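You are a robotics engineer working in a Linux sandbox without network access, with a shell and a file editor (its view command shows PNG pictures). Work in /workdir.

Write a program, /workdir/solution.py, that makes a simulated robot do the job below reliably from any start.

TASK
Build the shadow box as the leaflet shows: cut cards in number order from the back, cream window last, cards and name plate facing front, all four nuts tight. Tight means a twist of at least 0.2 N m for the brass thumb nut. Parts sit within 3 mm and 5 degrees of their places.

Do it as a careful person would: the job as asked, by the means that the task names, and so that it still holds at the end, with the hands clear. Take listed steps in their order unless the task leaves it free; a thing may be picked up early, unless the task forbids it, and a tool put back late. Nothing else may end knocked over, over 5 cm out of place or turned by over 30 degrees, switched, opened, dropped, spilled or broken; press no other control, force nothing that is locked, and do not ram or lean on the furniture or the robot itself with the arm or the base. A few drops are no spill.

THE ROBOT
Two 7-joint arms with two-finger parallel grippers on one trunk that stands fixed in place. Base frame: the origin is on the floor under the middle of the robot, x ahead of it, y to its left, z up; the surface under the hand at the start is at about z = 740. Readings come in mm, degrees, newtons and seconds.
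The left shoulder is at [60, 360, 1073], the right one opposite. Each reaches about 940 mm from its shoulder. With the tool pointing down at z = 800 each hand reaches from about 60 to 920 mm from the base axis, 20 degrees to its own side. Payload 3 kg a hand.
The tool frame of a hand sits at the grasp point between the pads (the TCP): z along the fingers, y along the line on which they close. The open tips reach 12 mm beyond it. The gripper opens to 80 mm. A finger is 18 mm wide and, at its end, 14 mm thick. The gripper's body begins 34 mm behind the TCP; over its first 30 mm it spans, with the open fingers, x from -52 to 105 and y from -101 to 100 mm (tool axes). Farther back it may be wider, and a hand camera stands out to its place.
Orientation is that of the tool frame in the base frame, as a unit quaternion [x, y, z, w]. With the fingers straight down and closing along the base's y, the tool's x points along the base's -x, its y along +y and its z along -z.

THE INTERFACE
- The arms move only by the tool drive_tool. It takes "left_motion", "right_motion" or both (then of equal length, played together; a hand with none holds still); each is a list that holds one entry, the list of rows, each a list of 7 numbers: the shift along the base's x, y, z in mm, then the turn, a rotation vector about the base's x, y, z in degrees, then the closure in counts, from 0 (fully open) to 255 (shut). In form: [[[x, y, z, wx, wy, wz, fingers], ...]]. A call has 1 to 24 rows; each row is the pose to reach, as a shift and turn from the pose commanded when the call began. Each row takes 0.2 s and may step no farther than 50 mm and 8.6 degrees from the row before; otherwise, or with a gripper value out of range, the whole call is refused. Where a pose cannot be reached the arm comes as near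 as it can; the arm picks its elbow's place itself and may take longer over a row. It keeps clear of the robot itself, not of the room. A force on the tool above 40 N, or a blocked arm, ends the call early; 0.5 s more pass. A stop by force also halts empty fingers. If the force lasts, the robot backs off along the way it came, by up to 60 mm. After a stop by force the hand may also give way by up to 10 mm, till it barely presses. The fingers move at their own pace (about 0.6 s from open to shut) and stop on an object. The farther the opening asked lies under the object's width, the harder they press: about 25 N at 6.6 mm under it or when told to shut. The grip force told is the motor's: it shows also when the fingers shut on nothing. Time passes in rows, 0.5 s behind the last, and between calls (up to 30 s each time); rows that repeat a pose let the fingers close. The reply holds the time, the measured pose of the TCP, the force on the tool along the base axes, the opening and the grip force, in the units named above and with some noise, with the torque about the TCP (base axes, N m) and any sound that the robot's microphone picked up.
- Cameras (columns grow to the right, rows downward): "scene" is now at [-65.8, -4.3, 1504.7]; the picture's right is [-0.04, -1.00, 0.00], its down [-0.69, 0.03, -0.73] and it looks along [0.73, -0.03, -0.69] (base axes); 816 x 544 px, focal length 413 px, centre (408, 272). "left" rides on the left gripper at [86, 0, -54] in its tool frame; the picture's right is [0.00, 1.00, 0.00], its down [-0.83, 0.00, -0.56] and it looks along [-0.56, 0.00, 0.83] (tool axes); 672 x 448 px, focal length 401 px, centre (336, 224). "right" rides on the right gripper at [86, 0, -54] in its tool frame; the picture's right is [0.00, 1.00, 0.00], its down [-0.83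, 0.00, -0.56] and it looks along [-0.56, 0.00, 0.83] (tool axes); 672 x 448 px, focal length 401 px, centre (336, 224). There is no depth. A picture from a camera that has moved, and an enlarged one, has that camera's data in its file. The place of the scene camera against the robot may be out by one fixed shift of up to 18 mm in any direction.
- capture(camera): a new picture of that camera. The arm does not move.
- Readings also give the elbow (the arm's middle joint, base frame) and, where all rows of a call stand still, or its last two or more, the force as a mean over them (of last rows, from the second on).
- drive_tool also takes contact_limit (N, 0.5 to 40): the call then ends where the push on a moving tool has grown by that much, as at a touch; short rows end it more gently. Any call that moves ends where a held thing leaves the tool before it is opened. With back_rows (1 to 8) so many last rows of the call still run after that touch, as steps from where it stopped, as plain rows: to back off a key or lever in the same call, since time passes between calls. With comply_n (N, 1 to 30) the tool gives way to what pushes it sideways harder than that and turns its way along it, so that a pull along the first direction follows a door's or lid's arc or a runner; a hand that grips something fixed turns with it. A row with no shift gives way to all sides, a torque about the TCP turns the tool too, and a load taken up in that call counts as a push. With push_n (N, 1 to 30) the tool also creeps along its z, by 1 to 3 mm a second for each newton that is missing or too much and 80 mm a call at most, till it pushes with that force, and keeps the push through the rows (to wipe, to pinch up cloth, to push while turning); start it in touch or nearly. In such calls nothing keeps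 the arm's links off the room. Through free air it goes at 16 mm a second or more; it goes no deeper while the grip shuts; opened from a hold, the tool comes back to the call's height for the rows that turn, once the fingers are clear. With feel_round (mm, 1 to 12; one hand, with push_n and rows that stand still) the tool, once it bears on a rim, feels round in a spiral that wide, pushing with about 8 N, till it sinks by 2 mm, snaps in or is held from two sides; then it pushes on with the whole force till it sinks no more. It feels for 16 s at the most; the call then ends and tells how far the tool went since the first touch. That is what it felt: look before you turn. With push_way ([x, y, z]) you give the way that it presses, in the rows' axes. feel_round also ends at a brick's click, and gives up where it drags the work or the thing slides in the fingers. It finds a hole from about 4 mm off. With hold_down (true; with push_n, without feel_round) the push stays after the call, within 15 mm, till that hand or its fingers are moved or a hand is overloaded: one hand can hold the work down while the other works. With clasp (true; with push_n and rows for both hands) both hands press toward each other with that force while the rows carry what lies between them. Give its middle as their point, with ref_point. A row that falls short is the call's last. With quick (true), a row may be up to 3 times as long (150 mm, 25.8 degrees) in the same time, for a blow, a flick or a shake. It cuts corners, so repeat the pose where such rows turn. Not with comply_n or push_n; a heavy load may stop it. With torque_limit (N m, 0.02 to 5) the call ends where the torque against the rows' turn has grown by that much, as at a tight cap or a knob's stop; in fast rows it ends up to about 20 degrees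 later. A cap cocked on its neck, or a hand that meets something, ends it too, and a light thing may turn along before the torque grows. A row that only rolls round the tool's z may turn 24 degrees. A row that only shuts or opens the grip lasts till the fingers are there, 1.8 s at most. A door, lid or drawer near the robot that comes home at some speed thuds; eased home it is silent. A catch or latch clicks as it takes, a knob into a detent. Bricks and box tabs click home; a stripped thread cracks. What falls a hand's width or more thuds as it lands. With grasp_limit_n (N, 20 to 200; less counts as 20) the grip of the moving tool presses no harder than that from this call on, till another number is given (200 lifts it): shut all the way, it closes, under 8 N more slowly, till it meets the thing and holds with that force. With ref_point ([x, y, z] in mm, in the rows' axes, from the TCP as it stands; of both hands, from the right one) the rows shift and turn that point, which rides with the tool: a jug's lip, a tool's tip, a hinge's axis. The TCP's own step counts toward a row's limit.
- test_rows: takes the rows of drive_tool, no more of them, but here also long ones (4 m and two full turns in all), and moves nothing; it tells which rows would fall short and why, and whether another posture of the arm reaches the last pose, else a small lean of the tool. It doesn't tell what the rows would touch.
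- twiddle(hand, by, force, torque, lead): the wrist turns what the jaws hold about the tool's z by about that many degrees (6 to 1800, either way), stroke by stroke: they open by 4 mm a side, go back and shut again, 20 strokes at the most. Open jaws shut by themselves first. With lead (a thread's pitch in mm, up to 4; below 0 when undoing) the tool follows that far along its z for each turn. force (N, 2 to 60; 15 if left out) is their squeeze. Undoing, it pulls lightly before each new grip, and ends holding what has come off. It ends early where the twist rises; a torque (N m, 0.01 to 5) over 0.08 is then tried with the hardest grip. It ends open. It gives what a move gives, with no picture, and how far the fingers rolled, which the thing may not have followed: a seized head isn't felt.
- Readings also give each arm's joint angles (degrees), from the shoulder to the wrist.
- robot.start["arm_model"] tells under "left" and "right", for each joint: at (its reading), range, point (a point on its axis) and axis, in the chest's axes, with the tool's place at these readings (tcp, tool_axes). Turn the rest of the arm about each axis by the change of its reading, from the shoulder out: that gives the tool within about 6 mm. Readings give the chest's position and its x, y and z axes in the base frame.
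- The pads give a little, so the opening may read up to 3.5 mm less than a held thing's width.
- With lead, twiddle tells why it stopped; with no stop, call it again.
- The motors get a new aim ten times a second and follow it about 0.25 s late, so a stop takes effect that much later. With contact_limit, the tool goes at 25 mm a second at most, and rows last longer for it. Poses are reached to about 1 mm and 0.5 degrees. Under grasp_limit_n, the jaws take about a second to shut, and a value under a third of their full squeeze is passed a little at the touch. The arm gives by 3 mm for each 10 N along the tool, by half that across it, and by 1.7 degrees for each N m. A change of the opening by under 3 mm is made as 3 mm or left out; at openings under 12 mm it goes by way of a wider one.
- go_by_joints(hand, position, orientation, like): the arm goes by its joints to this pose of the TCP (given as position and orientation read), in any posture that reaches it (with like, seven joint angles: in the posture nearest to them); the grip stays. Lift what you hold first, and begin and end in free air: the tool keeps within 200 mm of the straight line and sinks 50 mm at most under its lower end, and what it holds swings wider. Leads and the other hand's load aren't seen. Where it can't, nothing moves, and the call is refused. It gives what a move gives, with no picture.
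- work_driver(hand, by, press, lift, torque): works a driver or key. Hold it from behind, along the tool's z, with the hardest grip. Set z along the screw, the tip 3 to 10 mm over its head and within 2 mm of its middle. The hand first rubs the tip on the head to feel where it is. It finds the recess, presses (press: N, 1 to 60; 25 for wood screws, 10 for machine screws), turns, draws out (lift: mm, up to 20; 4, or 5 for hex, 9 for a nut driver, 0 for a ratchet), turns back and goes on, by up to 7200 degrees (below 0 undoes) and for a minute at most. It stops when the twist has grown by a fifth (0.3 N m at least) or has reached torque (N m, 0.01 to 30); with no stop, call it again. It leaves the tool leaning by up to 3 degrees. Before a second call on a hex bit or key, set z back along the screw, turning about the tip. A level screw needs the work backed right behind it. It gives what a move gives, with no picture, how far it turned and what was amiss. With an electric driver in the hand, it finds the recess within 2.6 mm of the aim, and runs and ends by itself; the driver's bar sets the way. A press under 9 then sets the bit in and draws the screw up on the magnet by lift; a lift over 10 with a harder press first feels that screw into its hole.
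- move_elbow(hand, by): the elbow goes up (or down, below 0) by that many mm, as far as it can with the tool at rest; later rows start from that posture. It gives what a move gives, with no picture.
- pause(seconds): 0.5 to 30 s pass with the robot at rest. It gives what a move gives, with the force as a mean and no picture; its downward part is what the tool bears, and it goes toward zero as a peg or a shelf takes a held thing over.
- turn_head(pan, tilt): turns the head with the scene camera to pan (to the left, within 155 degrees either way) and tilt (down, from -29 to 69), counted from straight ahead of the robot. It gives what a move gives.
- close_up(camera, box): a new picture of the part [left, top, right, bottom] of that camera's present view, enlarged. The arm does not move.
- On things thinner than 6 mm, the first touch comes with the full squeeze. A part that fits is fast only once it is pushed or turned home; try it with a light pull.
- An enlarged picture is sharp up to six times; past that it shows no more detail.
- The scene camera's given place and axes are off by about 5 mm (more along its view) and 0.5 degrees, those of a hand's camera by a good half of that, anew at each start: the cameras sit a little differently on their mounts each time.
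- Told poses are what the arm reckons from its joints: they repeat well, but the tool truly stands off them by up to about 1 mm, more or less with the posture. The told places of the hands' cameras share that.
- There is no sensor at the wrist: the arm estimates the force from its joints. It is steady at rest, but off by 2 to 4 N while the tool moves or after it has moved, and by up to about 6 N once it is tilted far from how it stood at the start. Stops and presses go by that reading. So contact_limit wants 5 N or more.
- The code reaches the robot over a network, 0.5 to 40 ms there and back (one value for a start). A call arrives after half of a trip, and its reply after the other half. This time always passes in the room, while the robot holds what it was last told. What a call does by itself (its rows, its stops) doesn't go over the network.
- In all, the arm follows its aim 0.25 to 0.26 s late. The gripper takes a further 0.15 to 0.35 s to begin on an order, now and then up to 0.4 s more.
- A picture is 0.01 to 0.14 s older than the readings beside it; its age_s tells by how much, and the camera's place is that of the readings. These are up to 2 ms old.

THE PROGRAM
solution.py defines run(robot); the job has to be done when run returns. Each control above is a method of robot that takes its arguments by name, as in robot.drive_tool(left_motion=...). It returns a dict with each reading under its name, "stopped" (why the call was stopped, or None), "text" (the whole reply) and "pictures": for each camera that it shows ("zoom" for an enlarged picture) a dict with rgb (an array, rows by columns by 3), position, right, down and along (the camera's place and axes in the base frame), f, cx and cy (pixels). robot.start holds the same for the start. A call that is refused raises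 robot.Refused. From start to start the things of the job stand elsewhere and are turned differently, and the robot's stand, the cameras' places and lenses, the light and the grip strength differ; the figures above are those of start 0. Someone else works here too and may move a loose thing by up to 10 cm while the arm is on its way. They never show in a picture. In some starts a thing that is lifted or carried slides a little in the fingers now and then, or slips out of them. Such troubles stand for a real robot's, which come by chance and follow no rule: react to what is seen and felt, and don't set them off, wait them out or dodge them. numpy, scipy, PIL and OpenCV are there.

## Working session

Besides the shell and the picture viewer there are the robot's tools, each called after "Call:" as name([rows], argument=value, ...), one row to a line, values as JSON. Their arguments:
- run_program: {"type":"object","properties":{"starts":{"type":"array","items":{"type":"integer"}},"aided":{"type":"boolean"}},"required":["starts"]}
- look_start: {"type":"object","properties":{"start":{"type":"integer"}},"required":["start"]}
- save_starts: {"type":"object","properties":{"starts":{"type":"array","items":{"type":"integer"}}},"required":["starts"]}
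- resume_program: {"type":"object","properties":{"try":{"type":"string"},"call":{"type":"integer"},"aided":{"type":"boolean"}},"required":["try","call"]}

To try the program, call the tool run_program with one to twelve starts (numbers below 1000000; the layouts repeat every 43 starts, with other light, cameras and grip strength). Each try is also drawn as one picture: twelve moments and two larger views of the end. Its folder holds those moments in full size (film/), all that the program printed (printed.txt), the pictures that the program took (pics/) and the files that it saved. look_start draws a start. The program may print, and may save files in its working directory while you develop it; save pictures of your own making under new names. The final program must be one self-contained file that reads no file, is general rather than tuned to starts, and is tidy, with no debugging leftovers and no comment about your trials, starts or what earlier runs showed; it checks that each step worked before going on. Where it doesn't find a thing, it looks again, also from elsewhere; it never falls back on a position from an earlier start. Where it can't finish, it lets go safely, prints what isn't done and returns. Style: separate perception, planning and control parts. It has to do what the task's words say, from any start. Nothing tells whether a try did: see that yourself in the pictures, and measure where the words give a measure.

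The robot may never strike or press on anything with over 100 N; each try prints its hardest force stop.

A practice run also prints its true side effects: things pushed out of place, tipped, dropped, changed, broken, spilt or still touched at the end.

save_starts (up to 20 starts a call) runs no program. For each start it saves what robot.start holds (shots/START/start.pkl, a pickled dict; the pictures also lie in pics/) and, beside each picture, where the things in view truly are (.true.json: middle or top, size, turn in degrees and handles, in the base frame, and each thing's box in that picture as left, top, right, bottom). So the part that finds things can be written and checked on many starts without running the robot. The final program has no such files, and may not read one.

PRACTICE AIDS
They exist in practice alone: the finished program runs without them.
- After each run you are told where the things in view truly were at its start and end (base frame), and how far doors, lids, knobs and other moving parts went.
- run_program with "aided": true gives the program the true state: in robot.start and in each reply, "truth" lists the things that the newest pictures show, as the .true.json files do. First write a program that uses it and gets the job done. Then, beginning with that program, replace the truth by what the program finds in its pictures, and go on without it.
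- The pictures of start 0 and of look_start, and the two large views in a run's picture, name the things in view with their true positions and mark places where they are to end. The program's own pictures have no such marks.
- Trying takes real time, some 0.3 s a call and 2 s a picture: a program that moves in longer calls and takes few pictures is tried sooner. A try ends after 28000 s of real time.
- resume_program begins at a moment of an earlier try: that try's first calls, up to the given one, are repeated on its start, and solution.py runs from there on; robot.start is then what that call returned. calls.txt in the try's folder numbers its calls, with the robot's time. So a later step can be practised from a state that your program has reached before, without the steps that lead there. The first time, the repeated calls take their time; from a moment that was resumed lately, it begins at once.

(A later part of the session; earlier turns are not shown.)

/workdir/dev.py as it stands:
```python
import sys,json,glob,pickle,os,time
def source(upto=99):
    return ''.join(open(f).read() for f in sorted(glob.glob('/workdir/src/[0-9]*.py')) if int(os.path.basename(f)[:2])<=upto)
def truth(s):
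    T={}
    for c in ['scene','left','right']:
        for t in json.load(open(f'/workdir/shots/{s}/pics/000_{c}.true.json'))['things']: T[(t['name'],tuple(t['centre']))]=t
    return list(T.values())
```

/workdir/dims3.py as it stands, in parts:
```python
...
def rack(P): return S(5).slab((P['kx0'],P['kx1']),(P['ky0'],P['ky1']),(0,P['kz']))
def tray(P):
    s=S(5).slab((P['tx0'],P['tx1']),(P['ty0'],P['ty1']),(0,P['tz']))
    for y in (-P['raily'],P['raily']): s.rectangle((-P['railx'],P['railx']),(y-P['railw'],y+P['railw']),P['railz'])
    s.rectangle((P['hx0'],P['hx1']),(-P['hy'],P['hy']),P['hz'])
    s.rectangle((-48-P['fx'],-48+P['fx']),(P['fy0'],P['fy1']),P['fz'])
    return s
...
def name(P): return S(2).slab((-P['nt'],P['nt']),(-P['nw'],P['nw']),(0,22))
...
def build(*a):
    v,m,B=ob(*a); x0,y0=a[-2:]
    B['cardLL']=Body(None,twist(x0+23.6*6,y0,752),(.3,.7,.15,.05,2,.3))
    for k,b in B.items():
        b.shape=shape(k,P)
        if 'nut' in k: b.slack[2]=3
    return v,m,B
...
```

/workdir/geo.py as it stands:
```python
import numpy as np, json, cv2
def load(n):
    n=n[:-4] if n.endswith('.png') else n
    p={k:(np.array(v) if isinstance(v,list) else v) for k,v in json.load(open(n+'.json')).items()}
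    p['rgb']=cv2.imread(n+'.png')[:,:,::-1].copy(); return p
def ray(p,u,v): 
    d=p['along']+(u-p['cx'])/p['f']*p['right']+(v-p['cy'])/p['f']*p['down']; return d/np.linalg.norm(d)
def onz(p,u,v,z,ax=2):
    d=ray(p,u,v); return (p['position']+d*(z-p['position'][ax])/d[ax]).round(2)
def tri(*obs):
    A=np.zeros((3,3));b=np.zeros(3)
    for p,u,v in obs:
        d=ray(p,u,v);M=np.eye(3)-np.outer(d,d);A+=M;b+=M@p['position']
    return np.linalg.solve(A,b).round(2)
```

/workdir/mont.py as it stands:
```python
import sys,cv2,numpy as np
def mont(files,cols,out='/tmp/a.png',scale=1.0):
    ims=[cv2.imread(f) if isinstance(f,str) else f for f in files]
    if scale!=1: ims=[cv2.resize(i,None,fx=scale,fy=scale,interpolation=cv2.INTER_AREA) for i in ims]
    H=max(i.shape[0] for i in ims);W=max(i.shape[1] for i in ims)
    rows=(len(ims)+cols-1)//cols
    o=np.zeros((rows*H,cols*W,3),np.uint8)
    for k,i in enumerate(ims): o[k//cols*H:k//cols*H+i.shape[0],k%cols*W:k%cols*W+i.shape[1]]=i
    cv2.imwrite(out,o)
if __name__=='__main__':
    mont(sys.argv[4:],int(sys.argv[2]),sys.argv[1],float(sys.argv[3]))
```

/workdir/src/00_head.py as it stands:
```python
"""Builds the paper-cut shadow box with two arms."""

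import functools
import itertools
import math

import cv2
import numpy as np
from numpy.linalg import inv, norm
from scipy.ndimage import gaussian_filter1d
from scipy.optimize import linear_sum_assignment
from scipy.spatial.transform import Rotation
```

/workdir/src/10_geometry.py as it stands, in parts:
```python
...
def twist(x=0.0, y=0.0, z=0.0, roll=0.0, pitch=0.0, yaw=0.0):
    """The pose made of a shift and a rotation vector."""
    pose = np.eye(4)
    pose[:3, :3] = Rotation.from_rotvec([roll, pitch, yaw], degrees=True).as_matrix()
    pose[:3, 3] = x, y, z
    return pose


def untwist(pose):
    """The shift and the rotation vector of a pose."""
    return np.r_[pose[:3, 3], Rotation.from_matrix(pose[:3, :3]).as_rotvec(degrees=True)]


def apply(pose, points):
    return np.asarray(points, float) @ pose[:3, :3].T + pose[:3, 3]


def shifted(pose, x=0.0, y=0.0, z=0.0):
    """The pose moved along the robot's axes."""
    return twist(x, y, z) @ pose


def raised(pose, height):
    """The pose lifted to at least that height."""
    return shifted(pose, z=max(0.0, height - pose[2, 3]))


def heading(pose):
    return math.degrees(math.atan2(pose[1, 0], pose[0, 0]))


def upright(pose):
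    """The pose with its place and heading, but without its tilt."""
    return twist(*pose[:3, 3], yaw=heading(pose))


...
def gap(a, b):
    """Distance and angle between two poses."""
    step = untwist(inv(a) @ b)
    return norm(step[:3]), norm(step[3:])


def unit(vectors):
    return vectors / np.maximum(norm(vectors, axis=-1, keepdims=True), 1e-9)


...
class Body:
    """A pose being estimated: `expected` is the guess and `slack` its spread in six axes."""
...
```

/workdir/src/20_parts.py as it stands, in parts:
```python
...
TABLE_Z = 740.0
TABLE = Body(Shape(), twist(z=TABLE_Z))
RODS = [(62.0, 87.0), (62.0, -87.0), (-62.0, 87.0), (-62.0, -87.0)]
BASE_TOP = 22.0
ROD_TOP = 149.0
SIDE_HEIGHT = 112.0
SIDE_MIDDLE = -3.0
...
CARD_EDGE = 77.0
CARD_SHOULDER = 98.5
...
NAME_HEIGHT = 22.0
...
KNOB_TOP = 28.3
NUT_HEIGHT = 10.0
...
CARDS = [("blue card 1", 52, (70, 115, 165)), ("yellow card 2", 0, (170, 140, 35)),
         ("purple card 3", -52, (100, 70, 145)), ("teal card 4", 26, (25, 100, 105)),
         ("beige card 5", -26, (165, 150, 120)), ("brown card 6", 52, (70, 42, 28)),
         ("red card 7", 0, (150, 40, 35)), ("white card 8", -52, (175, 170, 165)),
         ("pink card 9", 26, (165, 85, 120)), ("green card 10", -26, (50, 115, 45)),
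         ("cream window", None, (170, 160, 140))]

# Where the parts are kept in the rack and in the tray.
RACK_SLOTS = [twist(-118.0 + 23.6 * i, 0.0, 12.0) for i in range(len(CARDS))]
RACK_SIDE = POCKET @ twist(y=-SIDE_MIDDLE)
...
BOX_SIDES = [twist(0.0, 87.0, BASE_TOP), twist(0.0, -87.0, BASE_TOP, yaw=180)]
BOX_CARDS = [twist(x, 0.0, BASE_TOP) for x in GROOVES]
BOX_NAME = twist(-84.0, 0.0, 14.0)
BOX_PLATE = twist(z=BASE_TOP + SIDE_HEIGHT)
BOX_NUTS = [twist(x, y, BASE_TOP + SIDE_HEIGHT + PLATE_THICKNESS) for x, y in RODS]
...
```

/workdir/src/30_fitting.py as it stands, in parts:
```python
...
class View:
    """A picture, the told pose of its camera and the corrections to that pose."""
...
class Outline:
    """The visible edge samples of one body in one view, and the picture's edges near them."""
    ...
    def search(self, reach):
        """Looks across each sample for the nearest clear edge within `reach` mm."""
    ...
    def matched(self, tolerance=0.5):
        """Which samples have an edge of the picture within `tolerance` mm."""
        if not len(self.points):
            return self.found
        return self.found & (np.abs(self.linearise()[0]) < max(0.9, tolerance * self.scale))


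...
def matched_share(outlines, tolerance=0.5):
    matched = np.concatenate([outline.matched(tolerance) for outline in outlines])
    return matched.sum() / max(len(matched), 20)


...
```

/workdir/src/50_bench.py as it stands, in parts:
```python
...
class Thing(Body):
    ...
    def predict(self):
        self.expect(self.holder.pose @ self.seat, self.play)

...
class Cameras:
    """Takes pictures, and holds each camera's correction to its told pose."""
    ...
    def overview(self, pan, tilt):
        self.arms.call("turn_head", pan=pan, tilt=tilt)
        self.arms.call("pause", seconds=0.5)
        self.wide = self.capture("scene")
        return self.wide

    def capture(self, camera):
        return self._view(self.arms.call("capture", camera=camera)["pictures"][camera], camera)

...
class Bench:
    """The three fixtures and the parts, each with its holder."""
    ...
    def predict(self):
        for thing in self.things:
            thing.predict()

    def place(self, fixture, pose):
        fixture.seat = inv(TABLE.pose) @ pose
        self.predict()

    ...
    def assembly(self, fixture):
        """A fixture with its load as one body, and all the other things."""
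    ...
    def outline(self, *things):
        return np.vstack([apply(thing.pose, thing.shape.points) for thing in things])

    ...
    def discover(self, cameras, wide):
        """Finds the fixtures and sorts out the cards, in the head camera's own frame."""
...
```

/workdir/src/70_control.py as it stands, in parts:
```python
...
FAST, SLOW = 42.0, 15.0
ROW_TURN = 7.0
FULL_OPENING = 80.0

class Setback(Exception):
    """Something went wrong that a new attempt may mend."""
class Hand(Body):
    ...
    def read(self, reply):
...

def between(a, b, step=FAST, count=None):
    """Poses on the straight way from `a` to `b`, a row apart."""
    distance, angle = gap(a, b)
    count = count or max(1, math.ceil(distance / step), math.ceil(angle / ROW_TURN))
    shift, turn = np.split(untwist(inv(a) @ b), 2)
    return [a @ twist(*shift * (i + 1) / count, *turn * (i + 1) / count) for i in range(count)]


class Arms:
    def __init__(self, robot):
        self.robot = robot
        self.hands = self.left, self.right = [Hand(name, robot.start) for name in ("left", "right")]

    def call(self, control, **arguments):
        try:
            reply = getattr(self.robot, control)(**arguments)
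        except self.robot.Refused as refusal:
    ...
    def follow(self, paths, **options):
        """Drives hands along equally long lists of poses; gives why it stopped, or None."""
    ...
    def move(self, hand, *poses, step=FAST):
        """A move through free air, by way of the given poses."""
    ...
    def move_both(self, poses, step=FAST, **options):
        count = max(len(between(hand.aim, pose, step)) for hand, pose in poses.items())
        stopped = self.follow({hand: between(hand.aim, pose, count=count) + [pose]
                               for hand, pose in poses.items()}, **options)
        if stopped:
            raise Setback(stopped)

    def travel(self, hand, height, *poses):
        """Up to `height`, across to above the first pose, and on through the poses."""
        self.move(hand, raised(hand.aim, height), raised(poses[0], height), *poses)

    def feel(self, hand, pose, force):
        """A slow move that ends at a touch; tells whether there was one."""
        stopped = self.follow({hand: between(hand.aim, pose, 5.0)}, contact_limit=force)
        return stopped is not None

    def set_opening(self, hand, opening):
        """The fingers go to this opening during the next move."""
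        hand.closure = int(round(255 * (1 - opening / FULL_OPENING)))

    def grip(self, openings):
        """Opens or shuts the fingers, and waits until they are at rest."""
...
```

```bash
cd /workdir; cat > src/60_planning.py <<'EOF'
# ======================================================================================
# Planning: grasps, reach and the way of the base
# ======================================================================================

DOWN = twist(pitch=180)
WRIST_BACK, WRIST_OFFSET, ARM_LENGTH = 207.0, 88.0, 710.0
CLEAR_Z = TABLE_Z + ROD_TOP + 22.0
HAND_CLEAR_Z = CLEAR_Z + 25.0
LOOK_HEIGHT = 45.0


def tool(x=0.0, y=0.0, z=0.0, yaw=0.0, lean=0.0):
    """Fingers down; at yaw 0 the camera faces the robot, and `lean` tips the wrist that way."""
    return twist(x, y, z, yaw=yaw) @ twist(pitch=-lean) @ DOWN


def stretch(hand, pose):
    """The distance from shoulder to wrist that a pose needs."""
    way = apply(pose, (0, 0, -WRIST_BACK)) - hand.shoulder
    along = way @ pose[:3, 2]
    return math.hypot(along, norm(way - along * pose[:3, 2]) - WRIST_OFFSET)


def reachable(hand, *poses):
    return all(stretch(hand, pose) <= ARM_LENGTH for pose in poses)


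@dataclass
class Step:
    """How one part gets from where it is kept to its seat on the base."""

    part: Thing
    seat: np.ndarray
    grasps: list        # (hand, the hand's pose on the part), the best first
    opening: float      # of the fingers round the part
    width: float        # of the part between the pads
    entry: float        # height over the seat at which the part engages
    leads: list         # the points of the part that engage
    play: tuple         # how far the part may be off in the fingers
    retreat: tuple = (-40.0, 0.0)
    standoff: float = 0.0

    def gate(self, pose):
        """Where the part passes on its way out of storage: above everything, nearer the robot."""
        return raised(upright(pose) @ twist(*self.retreat), CLEAR_Z)

    def pick_poses(self, pose, grasp):
        level = upright(pose)
        return [level @ grasp, shifted(level, z=LOOK_HEIGHT) @ grasp, self.gate(pose) @ grasp]

    def place_poses(self, base, grasp):
        seat = base @ self.seat
        return [seat @ grasp, raised(shifted(seat, z=self.entry + 10), CLEAR_Z) @ grasp]

    def choose_grasp(self, base):
        for hand, grasp in self.grasps:
            if reachable(hand, *self.pick_poses(self.part.pose, grasp),
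                         *self.place_poses(base, grasp)):
                return hand, grasp
        return None


def plan_steps(bench, left, right):
    """The leaflet's steps, in its order."""
    steps = []
    for side, seat, hands in zip(bench.sides, BOX_SIDES, ((left, right), (right, left))):
        grasps = [(hand, tool(0, SIDE_MIDDLE, SIDE_HEIGHT - 8, heading(seat), lean))
                  for lean in (0, 6) for hand in hands]
        steps.append(Step(side, seat, grasps, 44, 24, ROD_TOP - BASE_TOP, [(62, 0, 0), (-62, 0, 0)],
                          (3, 0.5, 3, 0.4, 2, 0.4), (-50 * seat[0, 0], 0)))
    for card, seat, (_, tab, _) in zip(bench.cards, BOX_CARDS, CARDS):
        grasps = [(left, tool(0, tab or 0, CARD_SHOULDER + 14, -90))]
        steps.append(Step(card, seat, grasps, 12, 1.5, SIDE_HEIGHT,
                          [(0, CARD_EDGE, 0), (0, -CARD_EDGE, 0)], (1, 3, 3, 2, 0.5, 0.5), (0, 40)))
    grasps = [(right, tool(-6, 0, NAME_HEIGHT + 1, 0, 22))]
    steps.append(Step(bench.name_plate, BOX_NAME, grasps, 80, 70, BASE_TOP - BOX_NAME[2, 3],
                      [(0, 35, 0), (0, -35, 0)], (2, 0.5, 2, 0.5, 4, 2), standoff=30))
    grasps = [(right, tool(0, 0, KNOB_TOP - 4, 0, lean)) for lean in (0, 6, 12, 18)]
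    steps.append(Step(bench.top_plate, BOX_PLATE, grasps, 40, 22, ROD_TOP - BOX_PLATE[2, 3],
                      [(x, y, 0) for x, y in RODS], (1.5, 0.5, 1.5, 0.4, 1.5, 1)))
    for nut, seat in zip(bench.nuts, BOX_NUTS):
        grasps = [(right, tool(0, 0, NUT_HEIGHT + 3.5, 90))]
        steps.append(Step(nut, seat, grasps, 38, 25, ROD_TOP - seat[2, 3], [(0, 0, 0)],
                          (0.5, 2, 1.5, 2, 0.3, 0.01)))
    return steps


def towing_distance(rack, steps):
    """How far the rack has to come forward for every card in it to be within reach."""
    for distance in range(0, 150, 5):
        shift = rack.pose @ twist(-distance) @ inv(rack.pose)
        if all(reachable(hand, *step.pick_poses(shift @ step.part.pose, grasp))
               for step in steps if step.part.holder is rack and step.part.name in CARD_NAMES
               for hand, grasp in step.grasps):
            break
    return distance


def gap_mouth(bench):
    """The middle between the front corners of the rack and of the tray, which face each other."""
    corners = np.array([apply(bench.rack.pose, (-133, -137, 0)),
                        apply(bench.tray.pose, (-180, 109, 0))])
    return corners[:, 0].min(), corners[:, 1].mean()


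def work_place(bench, steps):
    """Where the base is built up: facing the robot, in the gap, as far out as the hands reach."""
    front, middle = gap_mouth(bench)
    x = min(front - 20 - towing_distance(bench.rack, steps), 560)
    while x > 440 and not all(
            any(reachable(hand, *step.place_poses(twist(x + 8, middle, TABLE_Z), grasp))
                for hand, grasp in step.grasps) for step in steps):
        x -= 10
    return twist(x, middle, TABLE_Z)


def base_route(bench, goal):
    """Poses that take the base out of the gap, turn it where there is room, and end at `goal`."""
    pose, stops = bench.base.pose, []
    yaw = heading(pose)
    if abs(yaw) > 25:
        front, middle = gap_mouth(bench)
        turning_place = twist(min(front - 100, goal[0, 3]), middle, TABLE_Z)
        if gap(upright(pose), turning_place)[0] > 25:
            yaw = 90 * round(yaw / 90)
            stops.append(turning_place @ twist(yaw=yaw))
        stops += [turning_place @ twist(yaw=yaw * share) for share in (0.5, 0)]
    route = []
    for stop in stops + [goal]:
        distance, angle = gap(pose, stop)
        route += between(pose, stop, count=max(1, math.ceil(distance / 14), math.ceil(angle / 4)))
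        pose = stop
    return route


def rod_grasps(left, right, route):
    """The two hands' poses on the base that carry it farthest, and how many poses that is."""
    best = {}, 0
    for rods in itertools.permutations(np.array(RODS), 2):
        yaw = math.degrees(math.atan2(*(rods[0] - rods[1])[::-1]))
        grasps = {left: tool(*rods[0], ROD_TOP - 10, yaw - 180, 15),
                  right: tool(*rods[1], ROD_TOP - 10, yaw, 15)}
        count = len(list(itertools.takewhile(
            lambda pose: (pose @ grasps[left] - pose @ grasps[right])[1, 3] > 110
            and all(reachable(hand, pose @ grasp) for hand, grasp in grasps.items()), route)))
        if count > best[1]:
            best = grasps, count
    return best


EOF
python3 - <<'EOF'
s=open('/workdir/src/70_control.py').read()
i=s.index('def between'); j=s.index('class Arms')
fn=s[i:j]; s=s[:i]+s[j:]
s=s.replace('''ROW_TURN = 7.0
''','')
open('/workdir/src/70_control.py','w').write(s)
g=open('/workdir/src/10_geometry.py').read()
g=g.replace('def unit(vectors)','''def between(a, b, step=None, count=None):
    """Poses on the straight way from `a` to `b`, at most `step` mm and 7 degrees apart."""
    distance, angle = gap(a, b)
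    count = count or max(1, math.ceil(distance / step), math.ceil(angle / 7))
    whole = untwist(inv(a) @ b)
    return [a @ twist(*whole * (i + 1) / count) for i in range(count)]


def unit(vectors)''')
open('/workdir/src/10_geometry.py','w').write(g)
h=open('/workdir/src/00_head.py').read().replace('import math\n','import math\nfrom dataclasses import dataclass\n')
open('/workdir/src/00_head.py','w').write(h)
p=open('/workdir/src/20_parts.py').read().replace('''
# Where the parts are kept''','''CARD_NAMES = [name for name, _, _ in CARDS]

# Where the parts are kept''')
open('/workdir/src/20_parts.py','w').write(p)
EOF
cat > src/80_job.py <<'EOF'
# ======================================================================================
# The job
# ======================================================================================

HEAD_AIMS = [(-8, 43), (-25, 43), (10, 43)]


class Builder:
    def __init__(self, robot):
        self.arms = Arms(robot)
        self.cameras = Cameras(self.arms)
        self.bench = Bench()
        self.steps = plan_steps(self.bench, *self.arms.hands)
        self.goal = None

    def park(self, *hands):
        for hand in hands:
            home = tool(380, 500 * hand.outward, 1000)
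            if gap(hand.aim, home)[0] > 5:
                self.arms.travel(hand, HAND_CLEAR_Z, home)

    def make_way_for(self, hand):
        self.park(*[other for other in self.arms.hands if other is not hand])

    def survey(self):
        arms, bench = self.arms, self.bench
        self.park(*arms.hands)
        head_views = bench.discover(self.cameras, self.cameras.overview(*HEAD_AIMS[0]))
        hand_views = []
        for hand, spot in ((arms.left, apply(bench.rack.pose, (-100, -100, 0))),
                           (arms.right, apply(bench.tray.pose, (-144, 95, 0)))):
            for yaw in (-70, 0, 80, 160):
                arms.move(hand, tool(min(spot[0], 680), spot[1], 1000, -yaw * hand.outward))
                hand_views.append(self.cameras.capture(hand.name))
            self.park(hand)
        if bench.calibrate(head_views, hand_views) < SEEN:
            raise Setback("the cameras do not agree on where the kit is")
        if min(bench.measure(bench.parts, head_views + hand_views)) < 0.3:
            raise Setback("a part is missing")

    def find(self, fixture, views=()):
        """Brings a fixture's pose up to date; searches the table if it has been moved."""
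        bench = self.bench
        if views and bench.track(fixture, views) >= SEEN:
            return
        points = bench.outline(fixture, *bench.load(fixture))
        if bench.track(fixture, [self.cameras.zoom(points, 10)], 9, 3) >= SEEN:
            return
        raise Setback(f"the {fixture.name} is not to be seen")

    def bring_base(self):
        arms, bench = self.arms, self.bench
        for _ in range(6):
            self.find(bench.base)
            goal = work_place(bench, self.steps)
            distance, angle = gap(bench.base.pose, goal)
            if distance < 10 and angle < 3:
                return
            route = [bench.base.pose] + base_route(bench, goal)
            grasps, count = rod_grasps(*arms.hands, route)
            if count < 2:
                raise Setback("the base's rods are out of reach")
            self.drag_base(grasps, route[:count])
        raise Setback("the base does not get to the work place")

    def drag_base(self, grasps, route):
        arms, base = self.arms, self.bench.base
        for hand in grasps:
            arms.set_opening(hand, 40)
        arms.move_both({hand: shifted(base.pose @ grasp, z=70) for hand, grasp in grasps.items()})
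        self.find(base, [self.cameras.capture(hand.name) for hand in grasps])
        if gap(base.pose, route[0])[0] > 4:
            return
        arms.move_both({hand: base.pose @ grasp for hand, grasp in grasps.items()}, SLOW)
        arms.grip({hand: 0 for hand in grasps})
        if all(2 < hand.opening < 8 for hand in grasps):
            arms.follow({hand: [pose @ grasp for pose in route] for hand, grasp in grasps.items()})
            self.bench.place(base, route[-1])
        arms.grip({hand: 40 for hand in grasps})
        arms.move_both({hand: shifted(hand.aim, z=100) for hand in grasps})

    def pick(self, step):
        arms, bench, part = self.arms, self.bench, step.part
        choice = step.choose_grasp(bench.base.pose)
        if choice is None:
            raise Setback(f"the {part.name} is out of reach")
        hand, grasp = choice
        self.make_way_for(hand)
        arms.set_opening(hand, step.opening)
        level, look, gate = step.pick_poses(part.pose, grasp)
        arms.travel(hand, HAND_CLEAR_Z, shifted(gate, z=HAND_CLEAR_Z - gate[2, 3]), look)
        views = [self.cameras.capture(hand.name)]
        self.find(part.holder, views)
        if bench.measure([part], views)[0] < SEEN:
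            raise Setback(f"the {part.name} is not in its place")
        level, look, gate = step.pick_poses(part.pose, grasp)
        target = level.copy()
        target[:3, 3] = (part.pose @ grasp)[:3, 3]
        arms.move(hand, shifted(target, z=26), step=SLOW)
        if arms.feel(hand, target, 10):
            raise Setback(f"the fingers met something at the {part.name}")
        arms.grip({hand: 0})
        if not step.width - 4 < hand.opening < step.width + 2:
            raise Setback(f"the fingers missed the {part.name}")
        part.put(hand, inv(grasp), step.play)
        arms.move(hand, shifted(level, z=3), shifted(level, z=24), step=8)
        arms.move(hand, gate)

    def references(self):
        return [self.bench.base] + [side for side in self.bench.sides
                                    if side.holder is self.bench.base]

    def target(self, step):
        """The pose that the part is to end in."""
        bench = self.bench
        pose = bench.base.pose @ step.seat
        if step.part in bench.cards:
            grooves = [apply(inv(pose) @ side.pose, (0, -9, SIDE_HEIGHT)) for side in bench.sides]
            pose = pose @ twist(y=np.mean(grooves, axis=0)[1])
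        return pose

    def aim(self, step):
        """Holds the part over its seat, and measures both in the same pictures."""
        arms, bench, part = self.arms, self.bench, step.part
        hand = part.holder
        hover = shifted(self.target(step), z=step.entry + 10)
        way_in = raised(hover @ twist(-step.standoff), CLEAR_Z)
        arms.travel(hand, 0, way_in @ inv(part.seat), hover @ inv(part.seat))
        bench.predict()
        leads = apply(self.target(step), step.leads)
        points = np.vstack([bench.outline(part), leads + (0, 0, step.entry - 15)])
        views = [self.cameras.zoom(points), self.cameras.capture(hand.name)]
        self.find(bench.base, views)
        if bench.measure([part] + self.references(), views)[0] < SEEN:
            raise Setback(f"the {part.name} is not in the fingers")

    def lower(self, step):
        arms, part = self.arms, step.part
        hand, target = part.holder, self.target(step)
        for height in (6, 3.5, 1.5, 1.5, 1.5):
            wanted = shifted(target, z=step.entry + height)
            part.predict()
            error = apply(wanted, step.leads) - apply(part.pose, step.leads)
            print("lower", height, error.round(2).tolist())
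            if height == 6:
                arms.move(hand, wanted @ inv(part.seat), step=SLOW)
            else:
                arms.move(hand, shifted(hand.aim, *error.mean(axis=0)), step=SLOW)

    def install(self, step):
        arms, bench, part = self.arms, self.bench, step.part
        self.pick(step)
        self.aim(step)
        self.lower(step)
        hand = part.holder
        if arms.feel(hand, shifted(hand.aim, z=-8), 7):
            raise Setback(f"the {part.name} does not go in")
        touched = arms.feel(hand, shifted(self.target(step), z=-1) @ inv(part.seat), 10)
        part.predict()
        print("seated", touched, untwist(inv(self.target(step)) @ part.pose).round(2), hand.force)
        arms.grip({hand: step.opening})
        part.put(bench.base, step.seat, SEATED)
        arms.move(hand, shifted(hand.aim, z=25), step=SLOW)


EOF
cat > build.py <<'EOF'
"""python3 build.py [script]: writes solution.py; with a script, a development build."""
import sys
from dev import source
text=source()
if len(sys.argv)>1:
    text+='\n'+open('/workdir/harness.py').read()+'\n'+open(sys.argv[1]).read()
open('/workdir/solution.py','w').write(text)
compile(text,'solution.py','exec')
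EOF
cat > harness.py <<'EOF'
# ---- development harness ----
import pickle, time, os, sys, json, traceback
np.set_printoptions(suppress=True, linewidth=200, precision=2)
class Proxy:
    def __init__(s, robot, count=0):
        s.r=robot; s.start=robot.start; s.Refused=robot.Refused; s.count=count; s.last=robot.start; s.verbose=False
    def __getattr__(s, name):
        def call(**k):
            r=getattr(s.r,name)(**k); s.count+=1
            if 'left_position' in r: s.last=r
            if r.get('stopped'): log('STOPPED',name,r['stopped'])
            extra=[l for l in r['text'].split('\n') if not any(w in l for w in ('_position','orientation','_ft_','moment','gripper','chest','head pan','mean force','joint','elbow','time:'))]
            if name not in('capture','close_up') and (extra and (s.verbose or any(w in r['text'].lower() for w in ('sound','thud','reach','click','crack')) or name!='drive_tool')): log(name,extra)
            return r
        return call
P=None; VIEWS=[0]
def log(*a): print(f"[{P.count} t={P.last['time']:.0f}]" if P else '',*a,flush=True)
def draw(view,bodies,scene=(),k=1.0):
    im=cv2.resize(view.image.astype(np.uint8)[:,:,::-1].copy(),None,fx=k,fy=k,interpolation=cv2.INTER_CUBIC)
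    for b in bodies:
        o=Outline(view,b,list(bodies)+list(scene)).search(1.0)
        for p,m in zip(o.pixels,o.matched()):
            cv2.circle(im,tuple((((p+.5)*k-.5)*16).astype(int)),14,(0,255,0) if m else (0,0,255),-1,cv2.LINE_AA,4)
    return im
def wrap_all():
    os.makedirs('v',exist_ok=True); os.makedirs('o',exist_ok=True)
    _v=Cameras._view
    def view(self,picture,camera):
        v=_v(self,picture,camera); v.tag=f'{P.count:04d}_{camera}'
        pickle.dump(dict(picture={k:(x if k!='rgb' else cv2.imencode('.png',x)[1]) for k,x in picture.items()},camera=camera,blocks=v.blocks,state=state(B)),open(f'v/{v.tag}.pkl','wb'))
        return v
    Cameras._view=view
    _t=Bench.track
    def track(self,fixture,views,*a):
        before=fixture.pose; t=time.time(); r=_t(self,fixture,views,*a)
        log('track',fixture.name,a,[v.tag for v in views],round(r,2),untwist(fixture.pose)[[0,1,5]],'moved',untwist(inv(before)@fixture.pose)[[0,1,5]],f'{time.time()-t:.1f}s')
        if r<0.7:
            b,o=self.assembly(fixture)
            for v in views: cv2.imwrite(f'o/{v.tag}_t.jpg',draw(v,[b],o))
        return r
    Bench.track=track
    _m=Bench.measure
    def measure(self,things,views,*a,**k):
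        self.predict(); before=[t.pose for t in things]; r=_m(self,things,views,*a,**k)
        log('measure',[v.tag for v in views],'sway',*[untwist(v.sway.pose)[:3] for v in views[:2]])
        for t,b,x in zip(things,before,r): print('      ',t.name,round(x,2),untwist(inv(b)@t.pose))
        for v in views: cv2.imwrite(f'o/{v.tag}_m.jpg',draw(v,things,self.things))
        return r
    Bench.measure=measure
    _c=Bench.calibrate
    def calibrate(self,a,b):
        t=time.time(); r=_c(self,a,b); log('calibrate',r,f'{time.time()-t:.1f}s')
        for c,m in B.cameras.mounts.items(): print('      ',c,untwist(m.pose))
        for f in self.fixtures: print('      ',f.name,untwist(f.pose))
        print('      ',[c.name.split()[0] for c in sorted(self.cards,key=lambda c:c.seat[0,3])])
        return r
    Bench.calibrate=calibrate
def state(b):
    return dict(things={t.name:(getattr(t.holder,'name','table'),t.seat,t.play) for t in b.bench.things},mounts={c:m.pose for c,m in b.cameras.mounts.items()},
        hands={h.name:(h.aim,h.closure,h.pose,h.opening) for h in b.arms.hands},count=P.count,
        wide=None if b.cameras.wide is None else (b.cameras.wide.told,b.cameras.wide.focal,b.cameras.wide.centre),
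        extra={k:v for k,v in vars(b).items() if k not in('arms','cameras','bench','steps') and isinstance(v,(int,float,bool,np.ndarray,type(None)))})
def restore(b,s):
    names={t.name:t for t in b.bench.things}; names.update({h.name:h for h in b.arms.hands}); names['table']=TABLE
    for h in b.arms.hands: h.aim,h.closure,h.pose,h.opening=s['hands'][h.name]
    for t in b.bench.things: h,seat,play=s['things'][t.name]; t.put(names[h],seat,play)
    for c,m in b.cameras.mounts.items(): m.pose=s['mounts'][c]
    if s['wide']:
        w=View(dict(rgb=np.zeros((544,816,3)),f=1,cx=0,cy=0,right=[1,0,0],down=[0,1,0],along=[0,0,1],position=[0,0,0]),b.cameras.mounts['scene'],None,[])
        w.told,w.focal,w.centre=s['wide']; b.cameras.wide=w
    vars(b).update(s['extra'])
def mark(name):
    pickle.dump(state(B),open(f'mark_{name}.pkl','wb')); log('MARK',name)
def begin(robot,resume=None):
    global P,B
    P=Proxy(robot); B=Builder(P); wrap_all()
    if resume:
        s=pickle.load(open('/workdir/runs/'+resume,'rb')); P.count=s['count']; restore(B,s)
    return B
def truth(*words):
    r=P.capture(camera='scene')
    for t in r.get('truth',[]):
        if any(w in t['name'] for w in words): print('   truth',t['name'],t['centre'],t['yaw'],t['tilt'],t.get('foot_top_z'))
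EOF
cat > d1.py <<'EOF'
def run(robot):
    b=begin(robot)
    b.survey(); mark('survey')
    b.bring_base(); mark('base')
    for i,step in enumerate(b.steps[:2]):
        b.install(step); mark(f's{i}')
EOF
python3 build.py d1.py && cat > t_disc.py <<'EOF'
from dev import *
exec(source(80))
from geo import load
class Cams:
    def __init__(s,run,mount): s.i=iter(['sc_base','sc_rack','sc_tray']); s.run=run; s.m=mount
    def zoom(s,*a): return View(load(f'runs/{s.run}/{next(s.i)}'),s.m,(.4,.4,.4,.04,.04,.04),[])
for run in ('009_start18','009_start6'):
    mounts={c:Body(None,np.eye(4),(4,4,4,.4,.4,.4)) for c in ('left','right')}; mounts['scene']=Body(None,np.eye(4),(15,15,15,.6,.6,.6))
    b=Bench(); t=time.time()
    hv=b.discover(Cams(run,mounts['scene']),View(load(f'runs/{run}/sc_all'),mounts['scene'],None,[]))
    print(time.time()-t,[untwist(f.pose).round(1) for f in b.fixtures],[c.name.split()[0] for c in sorted(b.cards,key=lambda c:c.seat[0,3])])
    H=[View(load(f'runs/{run}/{h}_cal{i}'),mounts[h],(.4,.4,.4,.04,.04,.04),[]) for h in ('left','right') for i in range(4)]
    t=time.time();print(b.calibrate(hv,H),time.time()-t,[untwist(f.pose).round(1) for f in b.fixtures],[untwist(m.pose).round(2) for m in mounts.values()])
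    t=time.time();print(np.round(b.measure(b.parts,hv+H),2),time.time()-t)
    for p in b.parts: print(p.name,untwist(p.seat).round(1))
EOF
python3 t_disc.py
```

```text
4.321682453155518 [array([ 7.593e+02, -5.000e+00,  7.309e+02, -6.000e-01,  2.000e-01,
       -7.220e+01]), array([ 8.249e+02,  2.768e+02,  7.313e+02, -2.000e-01,  5.000e-01,
       -2.000e-01]), array([ 8.704e+02, -2.482e+02,  7.319e+02, -3.000e-01,  5.000e-01,
       -2.000e-01])] ['red', 'yellow', 'green', 'beige', 'white', 'purple', 'cream', 'brown', 'blue', 'pink', 'teal']
0.6460023174971031 2.858353614807129 [array([749.9,   5. , 740.2,  -0. ,  -0. , -71.8]), array([ 8.163e+02,  2.874e+02,  7.401e+02, -0.000e+00, -0.000e+00,
        1.000e-01]), array([ 8.638e+02, -2.376e+02,  7.397e+02, -0.000e+00,  0.000e+00,
        1.000e-01])] [array([ 0.26,  1.83,  0.78,  0.07,  0.11, -0.17]), array([ 0.45, -0.39,  1.72,  0.37,  0.07,  0.25]), array([ -2.61,   8.44, -11.64,   0.46,  -0.4 ,  -0.07])]
[0.98 0.88 0.81 0.92 0.91 0.85 0.95 0.85 0.92 0.94 0.79 0.86 0.93 0.81
 0.88 0.84 0.84 0.85 0.78] 2.057105302810669
left side [-1.10e+00 -1.12e+02  1.18e+01 -0.00e+00  1.00e-01 -1.00e-01]
right side [-4.770e+01 -1.342e+02  1.830e+01 -1.000e-01 -1.000e-01 -1.799e+02]
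blue card 1 [70.8 -0.2 12.3 -0.   0.8 -0. ]
yellow card 2 [-95.1  -0.1  12.4  -0.    1.7   0. ]
purple card 3 [-0.4 -0.2 12.1 -0.   1.5  0. ]
teal card 4 [ 1.18e+02  0.00e+00  1.22e+01  1.00e-01  1.10e+00 -0.00e+00]
beige card 5 [-48.    0.3  12.3   0.1   1.8  -0. ]
brown card 6 [47.1  0.1 11.   0.1  1.5  0.1]
red card 7 [-1.191e+02 -1.000e-01  1.150e+01 -1.000e-01  2.100e+00  0.000e+00]
white card 8 [-24.4   0.1  12.3   0.    1.7   0.1]
pink card 9 [94.6 -0.1 12.3  0.   0.9  0.1]
green card 10 [-71.3  -0.1  12.1   0.    1.2   0. ]
cream window [23.6 -0.  13.2  0.   0.7  0. ]
name plate [-1.534e+02  1.000e-01  1.850e+01  0.000e+00  1.400e+00 -0.000e+00]
top plate [ 0.1 -0.1 30.2 -0.1 -0.   0. ]
nut 1 [-103.6   65.9   20.2    0.     0.2   -0. ]
nut 2 [-103.6   19.8   20.2   -0.     0.2   -0. ]
nut 3 [-1.035e+02 -2.620e+01  2.020e+01  1.000e-01  2.000e-01 -0.000e+00]
nut 4 [-103.4  -72.1   20.3    0.     0.2    0. ]
4.522139072418213 [array([ 6.797e+02, -1.015e+02,  7.409e+02,  2.000e-01,  3.000e-01,
        1.500e+00]), array([6.586e+02, 1.892e+02, 7.429e+02, 2.000e-01, 3.000e-01, 4.000e-01]), array([ 7.093e+02, -3.351e+02,  7.395e+02,  3.000e-01,  4.000e-01,
        4.000e-01])] ['red', 'yellow', 'green', 'beige', 'white', 'purple', 'cream', 'brown', 'blue', 'pink', 'teal']
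0.32934131736526945 2.8411643505096436 [array([ 686.5, -103.8,  740.1,    0. ,   -0. ,    1.3]), array([ 6.669e+02,  1.871e+02,  7.401e+02, -0.000e+00,  0.000e+00,
        3.000e-01]), array([ 7.155e+02, -3.375e+02,  7.398e+02, -0.000e+00, -0.000e+00,
        2.000e-01])] [array([ 0.81,  0.08, -2.16, -0.15,  0.28, -0.11]), array([-0.15, -0.32, -1.88,  0.07,  0.08, -0.33]), array([-3.05,  3.47,  5.79,  0.42,  0.25, -0.01])]
[0.95 0.97 0.88 0.82 0.89 0.8  0.86 0.81 0.83 0.91 0.77 0.86 0.94 0.89
 0.81 0.72 0.83 0.86 0.81] 1.9542694091796875
left side [-1.00e+00 -1.12e+02  1.22e+01 -0.00e+00 -0.00e+00 -1.00e-01]
right side [-4.740e+01 -1.343e+02  1.790e+01  2.000e-01 -1.000e-01 -1.799e+02]
blue card 1 [71.1 -0.  12.1  0.1  0.9  0. ]
yellow card 2 [-95.6   0.1  11.9   0.1   2.1   0.1]
purple card 3 [-0.5 -0.2 12.1  0.   1.6 -0. ]
teal card 4 [118.5   0.2  12.3   0.2   0.9   0.2]
beige card 5 [-48.2   0.3  12.3   0.1   1.8  -0.1]
brown card 6 [47.1  0.1 11.7  0.2  1.4  0.1]
red card 7 [-1.191e+02  0.000e+00  1.180e+01  1.000e-01  2.100e+00 -0.000e+00]
white card 8 [-24.4   0.1  12.2   0.1   1.7   0. ]
pink card 9 [94.7  0.1 12.   0.2  1.2  0.2]
green card 10 [-71.6   0.1  12.    0.1   1.4  -0. ]
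cream window [23.5  0.  13.2  0.2  0.8  0.1]
name plate [-153.5    0.    17.9    0.     2.3   -0. ]
top plate [ 0.2 -0.1 30.1 -0.  -0.1  0. ]
nut 1 [-103.8   66.    20.3    0.     0.     0. ]
nut 2 [-1.038e+02  2.000e+01  2.020e+01 -1.000e-01  0.000e+00 -0.000e+00]
nut 3 [-1.037e+02 -2.590e+01  2.010e+01 -0.000e+00  1.000e-01 -0.000e+00]
nut 4 [-1.037e+02 -7.180e+01  2.010e+01 -0.000e+00  1.000e-01 -0.000e+00]
```

```bash
cd /workdir; cat >> t_disc.py <<'EOF'
    bodies=[b.assembly(f)[0] for f in b.fixtures]
    print([round(matched_share([Outline(v,x,bodies).search(1.0) for x in bodies]),2) for v in hv+H])
exec(open('harness.py').read())
from mont import mont
mont([draw(v,bodies) for v in hv+H[::2]+H[-1:]][:9],3,scale=.8)
EOF
python3 t_disc.py | grep '^\[np\|^\[0'
```

```text
[0.98 0.88 0.81 0.92 0.91 0.85 0.95 0.85 0.92 0.94 0.79 0.86 0.93 0.81
[np.float64(0.92), np.float64(0.93), np.float64(0.89), np.float64(0.84), np.float64(0.8), np.float64(0.87), np.float64(0.9), np.float64(0.88), np.float64(0.56), np.float64(0.8), np.float64(0.94)]
[0.95 0.97 0.88 0.82 0.89 0.8  0.86 0.81 0.83 0.91 0.77 0.86 0.94 0.89
[np.float64(0.91), np.float64(0.93), np.float64(0.89), np.float64(0.82), np.float64(0.8), np.float64(0.82), np.float64(0.77), np.float64(0.84), np.float64(0.8), np.float64(0.43), np.float64(0.21)]
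```

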